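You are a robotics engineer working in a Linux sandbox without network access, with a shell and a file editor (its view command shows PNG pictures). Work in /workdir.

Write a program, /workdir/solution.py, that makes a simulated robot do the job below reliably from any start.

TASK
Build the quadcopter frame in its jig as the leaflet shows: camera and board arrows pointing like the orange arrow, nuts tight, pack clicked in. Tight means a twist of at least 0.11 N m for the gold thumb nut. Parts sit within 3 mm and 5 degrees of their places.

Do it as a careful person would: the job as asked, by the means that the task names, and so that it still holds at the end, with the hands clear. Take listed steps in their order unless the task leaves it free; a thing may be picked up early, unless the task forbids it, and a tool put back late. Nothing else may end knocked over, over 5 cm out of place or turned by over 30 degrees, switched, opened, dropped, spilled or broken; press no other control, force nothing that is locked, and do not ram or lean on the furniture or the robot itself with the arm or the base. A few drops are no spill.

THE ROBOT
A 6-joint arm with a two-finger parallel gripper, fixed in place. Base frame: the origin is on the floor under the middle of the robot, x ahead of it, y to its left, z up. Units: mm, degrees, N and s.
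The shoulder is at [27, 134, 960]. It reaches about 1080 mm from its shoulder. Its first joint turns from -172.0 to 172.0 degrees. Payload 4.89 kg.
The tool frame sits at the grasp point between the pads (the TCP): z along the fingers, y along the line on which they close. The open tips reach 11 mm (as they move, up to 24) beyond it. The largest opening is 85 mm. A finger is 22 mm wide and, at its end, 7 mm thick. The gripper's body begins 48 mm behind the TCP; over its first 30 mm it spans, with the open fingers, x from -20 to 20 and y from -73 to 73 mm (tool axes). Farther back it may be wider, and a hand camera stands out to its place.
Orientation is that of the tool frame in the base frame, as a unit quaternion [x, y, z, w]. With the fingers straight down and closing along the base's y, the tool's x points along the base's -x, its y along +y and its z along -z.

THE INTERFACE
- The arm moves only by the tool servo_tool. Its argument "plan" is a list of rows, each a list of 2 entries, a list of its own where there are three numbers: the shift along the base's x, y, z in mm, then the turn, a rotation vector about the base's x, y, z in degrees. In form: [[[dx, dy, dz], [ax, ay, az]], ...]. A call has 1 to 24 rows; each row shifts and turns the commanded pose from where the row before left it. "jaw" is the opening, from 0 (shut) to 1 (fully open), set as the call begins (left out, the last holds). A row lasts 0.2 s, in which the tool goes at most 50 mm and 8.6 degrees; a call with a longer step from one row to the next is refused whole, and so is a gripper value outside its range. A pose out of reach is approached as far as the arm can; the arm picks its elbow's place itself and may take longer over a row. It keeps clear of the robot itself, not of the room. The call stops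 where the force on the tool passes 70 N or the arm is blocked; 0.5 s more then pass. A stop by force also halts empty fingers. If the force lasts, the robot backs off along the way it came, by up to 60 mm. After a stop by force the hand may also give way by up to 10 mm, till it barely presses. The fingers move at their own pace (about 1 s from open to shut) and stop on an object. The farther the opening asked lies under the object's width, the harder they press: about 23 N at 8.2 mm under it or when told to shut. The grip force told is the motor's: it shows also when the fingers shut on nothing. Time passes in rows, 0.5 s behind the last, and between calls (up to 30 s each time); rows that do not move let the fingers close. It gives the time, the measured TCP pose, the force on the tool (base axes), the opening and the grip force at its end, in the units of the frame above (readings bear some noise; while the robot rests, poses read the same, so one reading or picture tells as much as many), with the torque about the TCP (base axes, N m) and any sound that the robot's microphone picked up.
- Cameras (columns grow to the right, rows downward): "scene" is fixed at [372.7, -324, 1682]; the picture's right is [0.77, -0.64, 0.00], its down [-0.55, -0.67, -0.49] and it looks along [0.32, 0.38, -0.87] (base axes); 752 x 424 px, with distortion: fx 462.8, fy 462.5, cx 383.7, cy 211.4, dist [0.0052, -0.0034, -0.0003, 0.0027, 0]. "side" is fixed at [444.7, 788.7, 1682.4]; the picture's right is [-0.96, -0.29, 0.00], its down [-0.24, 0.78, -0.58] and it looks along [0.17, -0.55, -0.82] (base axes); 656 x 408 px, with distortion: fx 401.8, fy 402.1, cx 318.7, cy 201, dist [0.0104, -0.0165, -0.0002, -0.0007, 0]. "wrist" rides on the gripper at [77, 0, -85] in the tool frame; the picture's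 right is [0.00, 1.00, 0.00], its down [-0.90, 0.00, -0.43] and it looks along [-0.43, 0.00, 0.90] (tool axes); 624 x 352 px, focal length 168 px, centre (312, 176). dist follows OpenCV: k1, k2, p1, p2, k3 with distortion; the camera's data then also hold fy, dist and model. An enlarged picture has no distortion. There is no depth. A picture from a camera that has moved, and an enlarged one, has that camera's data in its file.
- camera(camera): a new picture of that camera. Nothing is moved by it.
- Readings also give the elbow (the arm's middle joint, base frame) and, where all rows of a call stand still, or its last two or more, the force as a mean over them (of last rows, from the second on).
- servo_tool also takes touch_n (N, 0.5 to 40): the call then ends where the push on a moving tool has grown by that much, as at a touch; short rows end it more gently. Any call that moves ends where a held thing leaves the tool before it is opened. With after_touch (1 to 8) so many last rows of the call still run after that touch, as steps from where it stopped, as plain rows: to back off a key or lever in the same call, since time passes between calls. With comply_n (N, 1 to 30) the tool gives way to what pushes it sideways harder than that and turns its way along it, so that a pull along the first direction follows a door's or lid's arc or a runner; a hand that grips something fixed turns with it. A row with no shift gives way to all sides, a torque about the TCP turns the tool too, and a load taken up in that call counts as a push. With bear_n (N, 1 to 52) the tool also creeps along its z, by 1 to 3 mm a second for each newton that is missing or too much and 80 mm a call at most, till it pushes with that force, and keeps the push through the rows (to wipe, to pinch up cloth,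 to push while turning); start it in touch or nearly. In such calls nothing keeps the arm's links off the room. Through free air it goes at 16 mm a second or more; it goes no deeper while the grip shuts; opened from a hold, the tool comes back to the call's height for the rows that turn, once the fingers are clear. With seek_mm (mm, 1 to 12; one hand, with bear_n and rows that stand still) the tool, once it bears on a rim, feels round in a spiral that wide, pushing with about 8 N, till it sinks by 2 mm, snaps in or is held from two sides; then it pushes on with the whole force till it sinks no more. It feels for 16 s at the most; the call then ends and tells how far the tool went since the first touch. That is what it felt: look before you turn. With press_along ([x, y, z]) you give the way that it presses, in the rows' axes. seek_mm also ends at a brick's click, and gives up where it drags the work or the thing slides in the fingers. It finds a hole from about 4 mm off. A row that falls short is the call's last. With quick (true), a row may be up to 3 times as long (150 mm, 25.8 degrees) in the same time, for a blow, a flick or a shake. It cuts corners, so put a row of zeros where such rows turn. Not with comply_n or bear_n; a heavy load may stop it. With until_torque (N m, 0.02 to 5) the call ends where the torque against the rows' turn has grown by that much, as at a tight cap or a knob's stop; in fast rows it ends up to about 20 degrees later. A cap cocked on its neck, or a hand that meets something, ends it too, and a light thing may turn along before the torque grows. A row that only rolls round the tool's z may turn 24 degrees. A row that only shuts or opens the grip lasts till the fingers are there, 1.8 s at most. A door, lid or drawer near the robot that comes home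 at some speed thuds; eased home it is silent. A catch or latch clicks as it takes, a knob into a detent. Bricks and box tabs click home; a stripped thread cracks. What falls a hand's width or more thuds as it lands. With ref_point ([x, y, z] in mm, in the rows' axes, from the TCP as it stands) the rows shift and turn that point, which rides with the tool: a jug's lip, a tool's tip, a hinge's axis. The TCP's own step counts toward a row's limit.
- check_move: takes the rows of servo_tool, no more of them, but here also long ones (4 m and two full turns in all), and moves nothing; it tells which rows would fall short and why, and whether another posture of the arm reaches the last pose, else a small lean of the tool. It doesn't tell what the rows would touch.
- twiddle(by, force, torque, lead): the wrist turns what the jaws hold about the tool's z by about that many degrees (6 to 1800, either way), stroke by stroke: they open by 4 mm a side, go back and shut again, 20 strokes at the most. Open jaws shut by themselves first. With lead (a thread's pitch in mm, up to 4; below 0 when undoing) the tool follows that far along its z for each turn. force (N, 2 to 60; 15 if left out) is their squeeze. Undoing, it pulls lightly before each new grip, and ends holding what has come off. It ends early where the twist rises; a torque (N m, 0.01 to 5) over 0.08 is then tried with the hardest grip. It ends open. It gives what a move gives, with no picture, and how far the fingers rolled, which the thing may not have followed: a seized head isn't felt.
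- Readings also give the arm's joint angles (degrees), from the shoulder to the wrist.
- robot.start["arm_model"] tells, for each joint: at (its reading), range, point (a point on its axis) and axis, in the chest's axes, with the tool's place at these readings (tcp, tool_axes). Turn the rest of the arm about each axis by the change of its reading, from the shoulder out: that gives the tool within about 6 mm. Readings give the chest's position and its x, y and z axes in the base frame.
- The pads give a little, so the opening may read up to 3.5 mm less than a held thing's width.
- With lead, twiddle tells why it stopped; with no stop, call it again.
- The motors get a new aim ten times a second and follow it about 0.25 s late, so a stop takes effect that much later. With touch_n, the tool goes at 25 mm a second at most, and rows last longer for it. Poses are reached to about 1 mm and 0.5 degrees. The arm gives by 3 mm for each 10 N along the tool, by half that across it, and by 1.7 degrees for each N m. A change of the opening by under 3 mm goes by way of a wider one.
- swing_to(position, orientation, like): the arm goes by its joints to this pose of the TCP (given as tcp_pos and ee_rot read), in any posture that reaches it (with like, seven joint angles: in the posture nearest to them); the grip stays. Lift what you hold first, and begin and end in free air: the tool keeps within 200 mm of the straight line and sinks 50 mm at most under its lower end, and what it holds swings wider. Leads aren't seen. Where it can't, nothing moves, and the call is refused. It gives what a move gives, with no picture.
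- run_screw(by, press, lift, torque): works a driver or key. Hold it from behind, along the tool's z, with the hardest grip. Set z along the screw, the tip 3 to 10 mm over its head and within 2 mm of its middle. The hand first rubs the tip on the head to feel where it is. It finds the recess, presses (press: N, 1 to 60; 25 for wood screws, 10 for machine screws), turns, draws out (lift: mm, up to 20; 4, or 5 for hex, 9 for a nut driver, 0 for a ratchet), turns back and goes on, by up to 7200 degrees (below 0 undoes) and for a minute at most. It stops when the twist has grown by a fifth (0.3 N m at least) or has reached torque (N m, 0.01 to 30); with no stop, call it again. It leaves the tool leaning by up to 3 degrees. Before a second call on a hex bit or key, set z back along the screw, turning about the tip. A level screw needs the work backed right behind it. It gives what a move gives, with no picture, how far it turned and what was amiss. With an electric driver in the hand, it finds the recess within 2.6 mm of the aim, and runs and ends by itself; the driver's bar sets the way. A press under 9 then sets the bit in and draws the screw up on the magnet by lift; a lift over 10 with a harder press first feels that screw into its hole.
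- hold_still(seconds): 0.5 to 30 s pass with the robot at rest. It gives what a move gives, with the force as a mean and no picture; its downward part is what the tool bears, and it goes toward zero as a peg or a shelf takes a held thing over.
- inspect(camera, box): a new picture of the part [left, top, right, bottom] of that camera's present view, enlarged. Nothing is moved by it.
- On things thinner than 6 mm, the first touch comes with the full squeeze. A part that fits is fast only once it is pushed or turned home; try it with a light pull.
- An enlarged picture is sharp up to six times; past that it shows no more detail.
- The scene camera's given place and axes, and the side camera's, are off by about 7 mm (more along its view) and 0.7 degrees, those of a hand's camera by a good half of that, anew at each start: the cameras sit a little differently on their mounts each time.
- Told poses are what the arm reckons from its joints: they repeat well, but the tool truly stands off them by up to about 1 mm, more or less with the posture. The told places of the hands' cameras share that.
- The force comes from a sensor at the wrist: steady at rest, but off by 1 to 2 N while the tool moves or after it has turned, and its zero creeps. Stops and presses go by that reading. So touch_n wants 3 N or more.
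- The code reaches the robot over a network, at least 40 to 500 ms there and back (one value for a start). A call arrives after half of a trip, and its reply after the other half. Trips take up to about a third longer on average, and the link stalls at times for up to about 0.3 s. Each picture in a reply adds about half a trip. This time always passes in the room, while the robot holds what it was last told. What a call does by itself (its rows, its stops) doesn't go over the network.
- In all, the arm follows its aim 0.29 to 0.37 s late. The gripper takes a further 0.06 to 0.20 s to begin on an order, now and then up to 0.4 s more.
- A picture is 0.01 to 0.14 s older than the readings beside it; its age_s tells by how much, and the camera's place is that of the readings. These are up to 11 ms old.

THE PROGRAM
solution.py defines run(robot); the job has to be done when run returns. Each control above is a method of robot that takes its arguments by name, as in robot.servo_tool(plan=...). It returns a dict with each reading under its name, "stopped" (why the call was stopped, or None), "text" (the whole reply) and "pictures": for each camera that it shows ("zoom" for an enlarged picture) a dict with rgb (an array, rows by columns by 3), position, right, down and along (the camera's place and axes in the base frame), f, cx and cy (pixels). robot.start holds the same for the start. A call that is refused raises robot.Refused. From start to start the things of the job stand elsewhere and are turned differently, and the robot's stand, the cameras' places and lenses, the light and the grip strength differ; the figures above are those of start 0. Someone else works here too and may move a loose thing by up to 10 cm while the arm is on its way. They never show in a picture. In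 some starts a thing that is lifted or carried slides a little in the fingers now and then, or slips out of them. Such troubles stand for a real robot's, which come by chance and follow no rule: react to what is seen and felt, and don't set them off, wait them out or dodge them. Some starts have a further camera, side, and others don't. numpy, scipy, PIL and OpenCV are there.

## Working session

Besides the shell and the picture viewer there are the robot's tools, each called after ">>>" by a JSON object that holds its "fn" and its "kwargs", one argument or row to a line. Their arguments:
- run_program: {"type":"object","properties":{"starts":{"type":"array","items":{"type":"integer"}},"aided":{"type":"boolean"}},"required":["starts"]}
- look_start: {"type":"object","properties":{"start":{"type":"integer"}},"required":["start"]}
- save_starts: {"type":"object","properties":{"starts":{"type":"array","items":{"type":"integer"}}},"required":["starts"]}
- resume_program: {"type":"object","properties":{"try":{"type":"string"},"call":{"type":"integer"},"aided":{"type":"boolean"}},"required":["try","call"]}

Start 0 reads:
time_s: 0.0
tcp_pos: [444.4, 231.9, 1001.7]
ee_rot: [0.0, 1.0, 0.0, 0.0]
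contact_force: [0.0, 0.0, 0.0]
wrist_torque: [0.0, 0.0, 0.0]
gripper_width: 85.2
gripper_force: 0.1
joint angles: [13.7, -5.1, 0.0, 116.0, 110.9, 90.0, 13.7]
elbow: [21.1, -2.0, 1383.1]
chest position: [0.1, -0.0, 960.2]
chest axes: [[1.0, 0.0, 0.0], [0.0, 1.0, 0.0], [0.0, 0.0, 1.0]]
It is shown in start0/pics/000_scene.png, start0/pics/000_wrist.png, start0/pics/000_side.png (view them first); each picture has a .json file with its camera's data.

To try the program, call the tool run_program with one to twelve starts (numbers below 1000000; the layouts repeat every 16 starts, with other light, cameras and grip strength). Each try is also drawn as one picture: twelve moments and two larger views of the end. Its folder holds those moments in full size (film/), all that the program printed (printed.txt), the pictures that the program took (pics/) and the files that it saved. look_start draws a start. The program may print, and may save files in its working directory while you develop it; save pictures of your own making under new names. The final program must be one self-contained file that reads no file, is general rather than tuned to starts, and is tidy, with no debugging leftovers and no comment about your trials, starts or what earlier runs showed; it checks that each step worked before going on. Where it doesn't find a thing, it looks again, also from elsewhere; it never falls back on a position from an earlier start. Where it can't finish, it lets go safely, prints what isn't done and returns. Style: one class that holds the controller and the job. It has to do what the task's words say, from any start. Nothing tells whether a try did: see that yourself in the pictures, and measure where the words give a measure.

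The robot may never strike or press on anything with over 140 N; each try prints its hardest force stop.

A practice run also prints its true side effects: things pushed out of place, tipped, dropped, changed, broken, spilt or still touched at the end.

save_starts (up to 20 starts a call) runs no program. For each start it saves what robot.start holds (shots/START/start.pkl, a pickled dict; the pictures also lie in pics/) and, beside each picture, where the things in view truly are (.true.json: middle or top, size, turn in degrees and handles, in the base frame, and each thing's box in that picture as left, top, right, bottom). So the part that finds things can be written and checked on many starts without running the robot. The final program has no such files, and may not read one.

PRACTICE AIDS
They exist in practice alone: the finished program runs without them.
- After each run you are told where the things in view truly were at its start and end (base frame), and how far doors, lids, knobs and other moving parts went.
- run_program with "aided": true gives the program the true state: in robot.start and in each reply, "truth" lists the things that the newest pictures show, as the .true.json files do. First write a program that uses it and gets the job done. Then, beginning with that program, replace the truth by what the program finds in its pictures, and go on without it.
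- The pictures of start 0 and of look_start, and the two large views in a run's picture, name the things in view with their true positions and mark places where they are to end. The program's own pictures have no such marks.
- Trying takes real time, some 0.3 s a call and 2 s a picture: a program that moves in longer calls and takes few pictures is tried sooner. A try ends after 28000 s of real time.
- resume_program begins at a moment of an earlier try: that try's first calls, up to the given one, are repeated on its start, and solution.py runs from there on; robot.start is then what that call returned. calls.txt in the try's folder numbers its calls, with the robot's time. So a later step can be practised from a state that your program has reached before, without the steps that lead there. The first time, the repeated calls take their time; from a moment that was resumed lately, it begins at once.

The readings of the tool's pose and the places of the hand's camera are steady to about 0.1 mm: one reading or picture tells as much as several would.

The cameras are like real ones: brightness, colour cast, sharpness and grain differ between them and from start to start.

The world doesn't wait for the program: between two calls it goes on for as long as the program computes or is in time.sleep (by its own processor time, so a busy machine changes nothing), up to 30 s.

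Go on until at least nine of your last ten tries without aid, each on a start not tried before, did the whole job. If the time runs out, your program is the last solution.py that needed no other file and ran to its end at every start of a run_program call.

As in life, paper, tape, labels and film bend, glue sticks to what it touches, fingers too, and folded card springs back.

```bash
cd /workdir; ls -laR . | head -50; cat start0/pics/*.json; nproc; free -g
```

```text
.:
total 16
drwxr-xr-x  4 agent agent 4096 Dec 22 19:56 .
drwxr-xr-x 22 root  root  4096 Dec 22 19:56 ..
drwxr-xr-x  2 agent agent 4096 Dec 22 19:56 pics
drwxr-xr-x  3 agent agent 4096 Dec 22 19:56 start0

./pics:
total 8
drwxr-xr-x 2 agent agent 4096 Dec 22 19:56 .
drwxr-xr-x 4 agent agent 4096 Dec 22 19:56 ..

./start0:
total 12
drwxr-xr-x 3 agent agent 4096 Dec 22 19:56 .
drwxr-xr-x 4 agent agent 4096 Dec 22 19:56 ..
drwxr-xr-x 2 agent agent 4096 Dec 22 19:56 pics

./start0/pics:
total 1192
drwxr-xr-x 2 agent agent   4096 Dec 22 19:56 .
drwxr-xr-x 3 agent agent   4096 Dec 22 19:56 ..
-rw-r--r-- 1 agent agent    273 Jan  1  1970 000_scene.json
-rw-r--r-- 1 agent agent 540950 Jan  1  1970 000_scene.png
-rw-r--r-- 1 agent agent    277 Jan  1  1970 000_side.json
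-rw-r--r-- 1 agent agent 379684 Jan  1  1970 000_side.png
-rw-r--r-- 1 agent agent    195 Jan  1  1970 000_wrist.json
-rw-r--r-- 1 agent agent 271157 Jan  1  1970 000_wrist.png
{"position": [372.7, -324.0, 1682.0], "right": [0.77, -0.638, 0.0], "down": [-0.5546, -0.6693, -0.4945], "along": [0.3155, 0.3808, -0.8692], "f": 462.8, "cx": 383.7, "cy": 211.4, "fy": 462.5, "dist": [0.0052, -0.0034, -0.0003, 0.0027, 0], "model": "radial", "age_s": 0.071}{"position": [444.7, 788.7, 1682.4], "right": [-0.9558, -0.2941, 0.0], "down": [-0.2397, 0.7791, -0.5792], "along": [0.1703, -0.5536, -0.8152], "f": 401.8, "cx": 318.7, "cy": 201.0, "fy": 402.1, "dist": [0.0104, -0.0165, -0.0002, -0.0007, 0], "model": "radial", "age_s": 0.088}{"position": [367.0, 232.0, 1086.4], "right": [-0.0012, 1.0, -0.0009], "down": [0.9023, 0.0016, 0.4309], "along": [0.4309, -0.0003, -0.9023], "f": 168.2, "cx": 312.0, "cy": 176.0, "age_s": 0.021}2
               total        used        free      shared  buff/cache   available
Mem:               3           0           3           0           0           3
Swap:              0           0           0
```

View /workdir/start0/pics/000_scene.png

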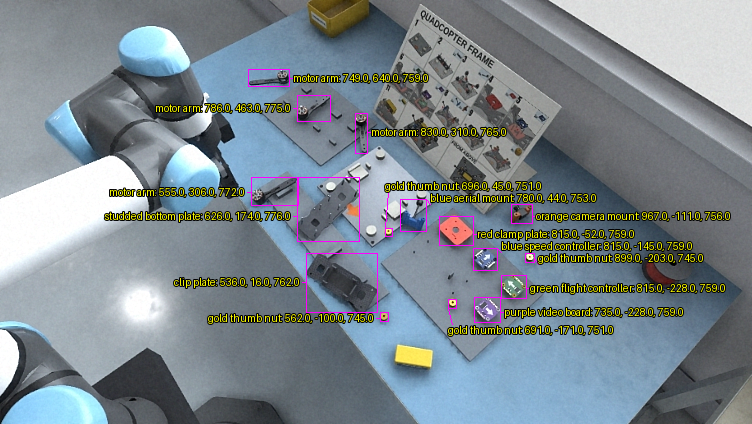

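View /workdir/start0/pics/000_wrist.png

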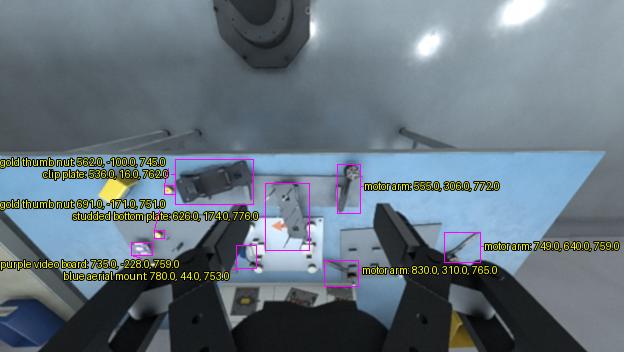

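View /workdir/start0/pics/000_side.png

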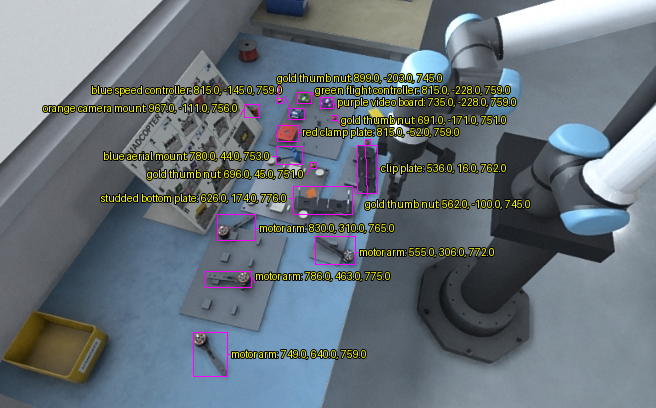

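>>> {"fn": "save_starts", "kwargs": {
  "starts": [0,1,2,3,4,5,6,7,8,9,10,11,12,13,14,15]
}}

```text
shots/0: start.pkl, pics/000_scene.true.json, pics/000_wrist.true.json, pics/000_side.true.json
shots/1: start.pkl, pics/000_scene.true.json, pics/000_wrist.true.json, pics/000_side.true.json
shots/2: start.pkl, pics/000_scene.true.json, pics/000_wrist.true.json, pics/000_side.true.json
shots/3: start.pkl, pics/000_scene.true.json, pics/000_wrist.true.json, pics/000_side.true.json
shots/4: start.pkl, pics/000_scene.true.json, pics/000_wrist.true.json, pics/000_side.true.json
shots/5: start.pkl, pics/000_scene.true.json, pics/000_wrist.true.json, pics/000_side.true.json
shots/6: start.pkl, pics/000_scene.true.json, pics/000_wrist.true.json, pics/000_side.true.json
shots/7: start.pkl, pics/000_scene.true.json, pics/000_wrist.true.json, pics/000_side.true.json
shots/8: start.pkl, pics/000_scene.true.json, pics/000_wrist.true.json, pics/000_side.true.json
shots/9: start.pkl, pics/000_scene.true.json, pics/000_wrist.true.json, pics/000_side.true.json
shots/10: start.pkl, pics/000_scene.true.json, pics/000_wrist.true.json, pics/000_side.true.json
shots/11: start.pkl, pics/000_scene.true.json, pics/000_wrist.true.json, pics/000_side.true.json
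shots/12: start.pkl, pics/000_scene.true.json, pics/000_wrist.true.json, pics/000_side.true.json
shots/13: start.pkl, pics/000_scene.true.json, pics/000_wrist.true.json, pics/000_side.true.json
shots/14: start.pkl, pics/000_scene.true.json, pics/000_wrist.true.json, pics/000_side.true.json
shots/15: start.pkl, pics/000_scene.true.json, pics/000_wrist.true.json, pics/000_side.true.json
```

>>> {"fn": "look_start", "kwargs": {
  "start": 1
}}

```text
time_s: 0.0
tcp_pos: [608.7, 138.6, 1028.9]
ee_rot: [0.001, 1.0, 0.0, 0.0]
contact_force: [0.0, 0.0, 0.0]
wrist_torque: [0.0, 0.0, 0.0]
gripper_width: 85.1
gripper_force: 0.1
joint angles: [0.5, 9.9, 0.0, 96.1, 105.9, 90.0, 0.6]
elbow: [132.9, 8.1, 1379.0]
chest position: [-0.1, 0.1, 960.2]
chest axes: [[1.0, -0.0004, 0.0], [0.0004, 1.0, 0.0], [0.0, 0.0, 1.0]]
pictures: runs/002_start1/pics/000_scene.png, runs/002_start1/pics/000_wrist.png, runs/002_start1/pics/000_side.png
```

```bash
cd /workdir; cat shots/0/pics/000_scene.true.json; echo; python3 -c "
import pickle
d=pickle.load(open('shots/0/start.pkl','rb'))
for k,v in d.items():
    if k=='pictures':
        for c,p in v.items(): print(c,{kk:(vv if kk!='rgb' else vv.shape) for kk,vv in p.items()})
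    else: print(k,v)
"; ls -R shots/0 runs; python3 -V; pip list 2>/dev/null
```

```text
{"time_s": 0.0, "things": [{"name": "studded bottom plate", "centre": [626.0, 174.0, 776.0], "size": [164.0, 56.0, 46.0], "yaw": 11.0, "tilt": 16, "foot_top_z": [746.0, 806.0], "box": [297, 177, 359, 241]}, {"name": "motor arm", "centre": [786.0, 463.0, 775.0], "size": [116.0, 32.0, 39.0], "yaw": -171.0, "tilt": 0, "foot_top_z": [756.0, 795.0], "box": [297, 95, 330, 121]}, {"name": "motor arm", "centre": [749.0, 640.0, 759.0], "size": [116.0, 32.0, 39.0], "yaw": -31.0, "tilt": 0, "foot_top_z": [740.0, 779.0], "box": [248, 69, 289, 86]}, {"name": "motor arm", "centre": [555.0, 306.0, 772.0], "size": [116.0, 32.0, 39.0], "yaw": 167.0, "tilt": 13, "foot_top_z": [740.0, 804.0], "box": [251, 177, 298, 205]}, {"name": "motor arm", "centre": [830.0, 310.0, 765.0], "size": [116.0, 32.0, 39.0], "yaw": 57.0, "tilt": 0, "foot_top_z": [746.0, 785.0], "box": [355, 113, 367, 153]}, {"name": "red clamp plate", "centre": [815.0, -52.0, 759.0], "size": [64.0, 54.0, 3.0], "yaw": -90.0, "tilt": 0, "foot_top_z": [758.0, 761.0], "box": [439, 216, 473, 245]}, {"name": "blue speed controller", "centre": [815.0, -145.0, 759.0], "size": [40.0, 40.0, 8.0], "yaw": 0.0, "tilt": 0, "foot_top_z": [755.0, 763.0], "box": [473, 248, 497, 270]}, {"name": "green flight controller", "centre": [815.0, -228.0, 759.0], "size": [40.0, 40.0, 8.0], "yaw": 90.0, "tilt": 0, "foot_top_z": [755.0, 763.0], "box": [501, 275, 526, 298]}, {"name": "purple video board", "centre": [735.0, -228.0, 759.0], "size": [40.0, 40.0, 8.0], "yaw": -90.0, "tilt": 0, "foot_top_z": [755.0, 763.0], "box": [474, 297, 500, 322]}, {"name": "orange camera mount", "centre": [967.0, -111.0, 756.0], "size": [31.0, 51.0, 33.0], "yaw": 82.0, "tilt": 0, "foot_top_z":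 [740.0, 773.0], "box": [511, 204, 532, 223]}, {"name": "blue aerial mount", "centre": [780.0, 44.0, 753.0], "size": [66.0, 51.0, 50.0], "yaw": -146.0, "tilt": 31, "foot_top_z": [712.0, 795.0], "box": [400, 199, 426, 231]}, {"name": "clip plate", "centre": [536.0, 16.0, 762.0], "size": [164.0, 56.0, 14.0], "yaw": -75.0, "tilt": 18, "foot_top_z": [740.0, 784.0], "box": [306, 253, 377, 312]}, {"name": "gold thumb nut", "centre": [691.0, -171.0, 751.0], "size": [16.0, 16.0, 11.0], "yaw": 156.0, "tilt": 0, "foot_top_z": [746.0, 757.0], "box": [448, 299, 456, 308]}, {"name": "gold thumb nut", "centre": [696.0, 45.0, 751.0], "size": [16.0, 16.0, 11.0], "yaw": -105.0, "tilt": 0, "foot_top_z": [746.0, 757.0], "box": [385, 228, 392, 236]}, {"name": "gold thumb nut", "centre": [562.0, -100.0, 745.0], "size": [16.0, 16.0, 11.0], "yaw": -161.0, "tilt": 0, "foot_top_z": [740.0, 751.0], "box": [380, 312, 388, 321]}, {"name": "gold thumb nut", "centre": [899.0, -203.0, 745.0], "size": [16.0, 16.0, 11.0], "yaw": -71.0, "tilt": 0, "foot_top_z": [740.0, 751.0], "box": [525, 253, 534, 262]}]}
stopped None
text time_s: 0.0
tcp_pos: [444.4, 231.9, 1001.7]
ee_rot: [0.0, 1.0, 0.0, 0.0]
contact_force: [0.0, 0.0, 0.0]
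wrist_torque: [0.0, 0.0, 0.0]
gripper_width: 85.2
gripper_force: 0.1
joint angles: [13.7, -5.1, 0.0, 116.0, 110.9, 90.0, 13.7]
elbow: [21.1, -2.0, 1383.1]
chest position: [0.1, -0.0, 960.2]
chest axes: [[1.0, 0.0, 0.0], [0.0, 1.0, 0.0], [0.0, 0.0, 1.0]]
time_s 0.0
tcp_pos [444.4, 231.9, 1001.7]
ee_rot [0.0, 1.0, 0.0, 0.0]
contact_force [0.0, 0.0, 0.0]
wrist_torque [0.0, 0.0, 0.0]
gripper_width 85.2
gripper_force 0.1
joint angles [13.7, -5.1, 0.0, 116.0, 110.9, 90.0, 13.7]
elbow [21.1, -2.0, 1383.1]
chest position [0.1, -0.0, 960.2]
chest axes [[1.0, 0.0, 0.0], [0.0, 1.0, 0.0], [0.0, 0.0, 1.0]]
scene {'position': array([ 372.7, -324. , 1682. ]), 'right': array([ 0.77 , -0.638,  0.   ]), 'down': array([-0.5546, -0.6693, -0.4945]), 'along': array([ 0.3155,  0.3808, -0.8692]), 'f': 462.8, 'cx': 383.7, 'cy': 211.4, 'fy': 462.5, 'dist': array([ 0.0052, -0.0034, -0.0003,  0.0027,  0.    ]), 'model': 'radial', 'age_s': 0.071, 'rgb': (424, 752, 3)}
wrist {'position': array([ 367. ,  232. , 1086.4]), 'right': array([-1.2e-03,  1.0e+00, -9.0e-04]), 'down': array([0.9023, 0.0016, 0.4309]), 'along': array([ 4.309e-01, -3.000e-04, -9.023e-01]), 'f': 168.2, 'cx': 312.0, 'cy': 176.0, 'age_s': 0.021, 'rgb': (352, 624, 3)}
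side {'position': array([ 444.7,  788.7, 1682.4]), 'right': array([-0.9558, -0.2941,  0.    ]), 'down': array([-0.2397,  0.7791, -0.5792]), 'along': array([ 0.1703, -0.5536, -0.8152]), 'f': 401.8, 'cx': 318.7, 'cy': 201.0, 'fy': 402.1, 'dist': array([ 0.0104, -0.0165, -0.0002, -0.0007,  0.    ]), 'model': 'radial', 'age_s': 0.088, 'rgb': (408, 656, 3)}
arm_model {'at': [13.69, -5.14, 0.0, 116.0, 110.86, 89.97, 13.73], 'range': [[-170.0, 170.0], [-95.0, 112.0], [0.0, 0.0], [2.0, 164.0], [-66.0, 273.0], [-170.0, 170.0], [-175.0, 175.0]], 'point': [[60.0, 0.0, 0.0], [27.3, 134.1, 0.0], [27.3, 134.1, 0.0], [21.4, -2.2, 423.3], [377.3, 84.5, 283.7], [347.2, 207.9, 283.7], [444.4, 231.6, 183.7]], 'axis': [[0.0, 0.0, 1.0], [-0.2367, 0.9716, 0.0], [0.0, 0.0, 0.0], [-0.2367, 0.9716, 0.0], [0.2367, -0.9716, 0.0], [-0.9716, -0.2367, 0.0], [-0.0001, 0.0005, -1.0]], 'slides': [False, False, False, False, False, False, False], 'tcp': [444.3, 231.7, 41.7], 'tool_axes': [[-1.0, 0.0007, 0.0001], [0.0007, 1.0, 0.0005], [-0.0001, 0.0005, -1.0]]}
runs:
002_start1

runs/002_start1:
pics

runs/002_start1/pics:
000_scene.json
000_scene.png
000_side.json
000_side.png
000_wrist.json
000_wrist.png

shots/0:
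pics
start.pkl

shots/0/pics:
000_scene.json
000_scene.png
000_scene.true.json
000_side.json
000_side.png
000_side.true.json
000_wrist.json
000_wrist.png
000_wrist.true.json
Python 3.13.15
```

View /workdir/runs/002_start1/pics/000_scene.png

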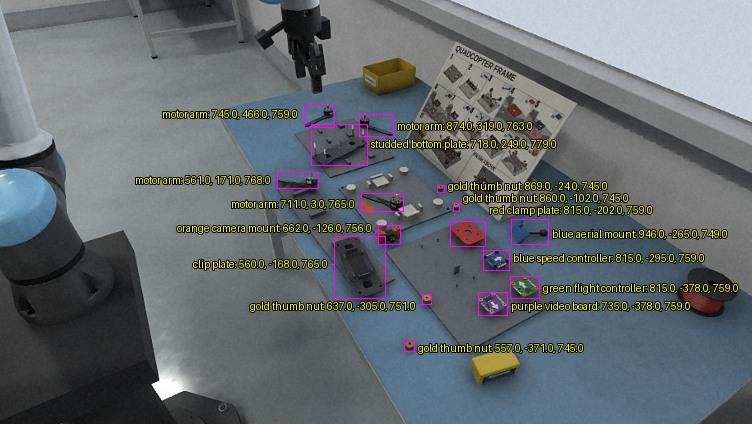

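```bash
cd /workdir; cat > solution.py <<'E'
def run(robot):
    for b in ([370,0,570,215],[400,0,500,70],[390,20,480,90],[450,50,540,120],[490,80,570,150],[370,60,460,130],[420,100,510,170],[450,140,540,215],
              [290,130,430,250],[370,190,550,360],[240,60,380,170],[290,230,440,380]):
        r=robot.inspect(camera="scene",box=b)
        print(r['text'], r['pictures']['zoom']['rgb'].shape)
E
python3 -c "
import numpy,scipy,cv2,PIL
print(numpy.__version__,scipy.__version__,cv2.__version__,PIL.__version__)
"; python3 -c "import matplotlib" ; python3 -c "import torch"; python3 -c "import numba"; which gcc g++ cc clang; python3 -c "import mujoco"
```

```text
2.3.5 1.16.1 4.12.0 12.3.0Traceback (most recent call last):
  File "<string>", line 1, in <module>
    import matplotlib
ModuleNotFoundError: No module named 'matplotlib'
Traceback (most recent call last):
  File "<string>", line 1, in <module>
    import torch
ModuleNotFoundError: No module named 'torch'
Traceback (most recent call last):
  File "<string>", line 1, in <module>
    import numba
ModuleNotFoundError: No module named 'numba'
which: no gcc in (/usr/local/sbin:/usr/local/bin:/usr/sbin:/usr/bin:/sbin:/bin)
which: no g++ in (/usr/local/sbin:/usr/local/bin:/usr/sbin:/usr/bin:/sbin:/bin)
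which: no cc in (/usr/local/sbin:/usr/local/bin:/usr/sbin:/usr/bin:/sbin:/bin)
which: no clang in (/usr/local/sbin:/usr/local/bin:/usr/sbin:/usr/bin:/sbin:/bin)
```

>>> {"fn": "run_program", "kwargs": {
  "starts": [0]
}}

```text
start 0: the program ran to its end; ended at 2 s after 12 calls; force stops 0; side effects: none; picture: runs/003_start0/film.png
truly, at the start (base frame, mm): studded bottom plate middle [626.0, 174.0, 776.0], turned 11.0 degrees; motor arm middle [786.0, 463.0, 775.0], turned -171.0 degrees; motor arm middle [749.0, 640.0, 759.0], turned -31.0 degrees; motor arm middle [555.0, 306.0, 772.0], turned 167.0 degrees; motor arm middle [830.0, 310.0, 765.0], turned 57.0 degrees; red clamp plate middle [815.0, -52.0, 759.0], turned -90.0 degrees; blue speed controller middle [815.0, -145.0, 759.0], turned 0.0 degrees; green flight controller middle [815.0, -228.0, 759.0], turned 90.0 degrees; purple video board middle [735.0, -228.0, 759.0], turned -90.0 degrees; orange camera mount middle [967.0, -111.0, 756.0], turned 82.0 degrees; blue aerial mount middle [780.0, 44.0, 753.0], turned -146.0 degrees; clip plate middle [536.0, 16.0, 762.0], turned -75.0 degrees; gold thumb nut middle [691.0, -171.0, 751.0], turned 156.0 degrees; gold thumb nut middle [696.0, 45.0, 751.0], turned -105.0 degrees; gold thumb nut middle [562.0, -100.0, 745.0], turned -161.0 degrees; gold thumb nut middle [899.0, -203.0, 745.0], turned -71.0 degrees
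truly, at the end (base frame, mm): studded bottom plate middle [626.0, 174.0, 776.0], turned 11.0 degrees; motor arm middle [786.0, 463.0, 775.0], turned -171.0 degrees; motor arm middle [749.0, 640.0, 759.0], turned -31.0 degrees; motor arm middle [555.0, 306.0, 772.0], turned 167.0 degrees; motor arm middle [830.0, 310.0, 765.0], turned 57.0 degrees; red clamp plate middle [815.0, -52.0, 759.0], turned -90.0 degrees; blue speed controller middle [815.0, -145.0, 759.0], turned 0.0 degrees; green flight controller middle [815.0, -228.0, 759.0], turned 90.0 degrees; purple video board middle [735.0, -228.0, 759.0], turned -90.0 degrees; orange camera mount middle [967.0, -111.0, 756.0], turned 82.0 degrees; blue aerial mount middle [780.0, 44.0, 753.0], turned -146.0 degrees; clip plate middle [536.0, 16.0, 762.0], turned -75.0 degrees; gold thumb nut middle [691.0, -171.0, 751.0], turned 156.0 degrees; gold thumb nut middle [696.0, 45.0, 751.0], turned -105.0 degrees; gold thumb nut middle [562.0, -100.0, 745.0], turned -161.0 degrees; gold thumb nut middle [899.0, -203.0, 745.0], turned -71.0 degrees
1.96 times; it has an f, cx and cy of its own (421, 752, 3)
6.01 times; it has an f, cx and cy of its own (421, 752, 3)
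6.01 times; it has an f, cx and cy of its own (421, 752, 3)
6.01 times; it has an f, cx and cy of its own (421, 752, 3)
6.01 times; it has an f, cx and cy of its own (421, 752, 3)
6.01 times; it has an f, cx and cy of its own (421, 752, 3)
6.01 times; it has an f, cx and cy of its own (421, 752, 3)
5.61 times; it has an f, cx and cy of its own (421, 752, 3)
3.50 times; it has an f, cx and cy of its own (421, 752, 3)
2.47 times; it has an f, cx and cy of its own (421, 752, 3)
3.82 times; it has an f, cx and cy of its own (421, 752, 3)
2.80 times; it has an f, cx and cy of its own (421, 752, 3)
```

```bash
cd /workdir; ls -R runs/003_start0; cat runs/003_start0/calls.txt; cat runs/003_start0/pics/002_zoom.json
```

```text
runs/003_start0:
calls.txt
film
film.png
pics
printed.txt
solution.py

runs/003_start0/film:
00_0s.png
01_0s.png
02_0s.png
03_0s.png
04_0s.png
05_0s.png
06_2s.png
07_2s.png
08_2s.png
09_2s.png
10_2s.png
11_2s.png

runs/003_start0/pics:
000_scene.json
000_scene.png
000_side.json
000_side.png
000_wrist.json
000_wrist.png
001_zoom.json
001_zoom.png
002_zoom.json
002_zoom.png
003_zoom.json
003_zoom.png
004_zoom.json
004_zoom.png
005_zoom.json
005_zoom.png
006_zoom.json
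006_zoom.png
007_zoom.json
007_zoom.png
008_zoom.json
008_zoom.png
009_zoom.json
009_zoom.png
010_zoom.json
010_zoom.png
011_zoom.json
011_zoom.png
012_zoom.json
012_zoom.png
1 0.1 s inspect
2 0.2 s inspect
3 0.4 s inspect
4 0.6 s inspect
5 0.8 s inspect
6 0.9 s inspect
7 1.1 s inspect
8 1.3 s inspect
9 1.4 s inspect
10 1.6 s inspect
11 1.8 s inspect
12 1.9 s inspect
{"position": [372.7, -324.0, 1682.0], "right": [0.77, -0.638, 0.0], "down": [-0.5546, -0.6693, -0.4945], "along": [0.3155, 0.3808, -0.8692], "f": 2779.3, "cx": -20.0, "cy": 1268.2, "age_s": 0.056}
```

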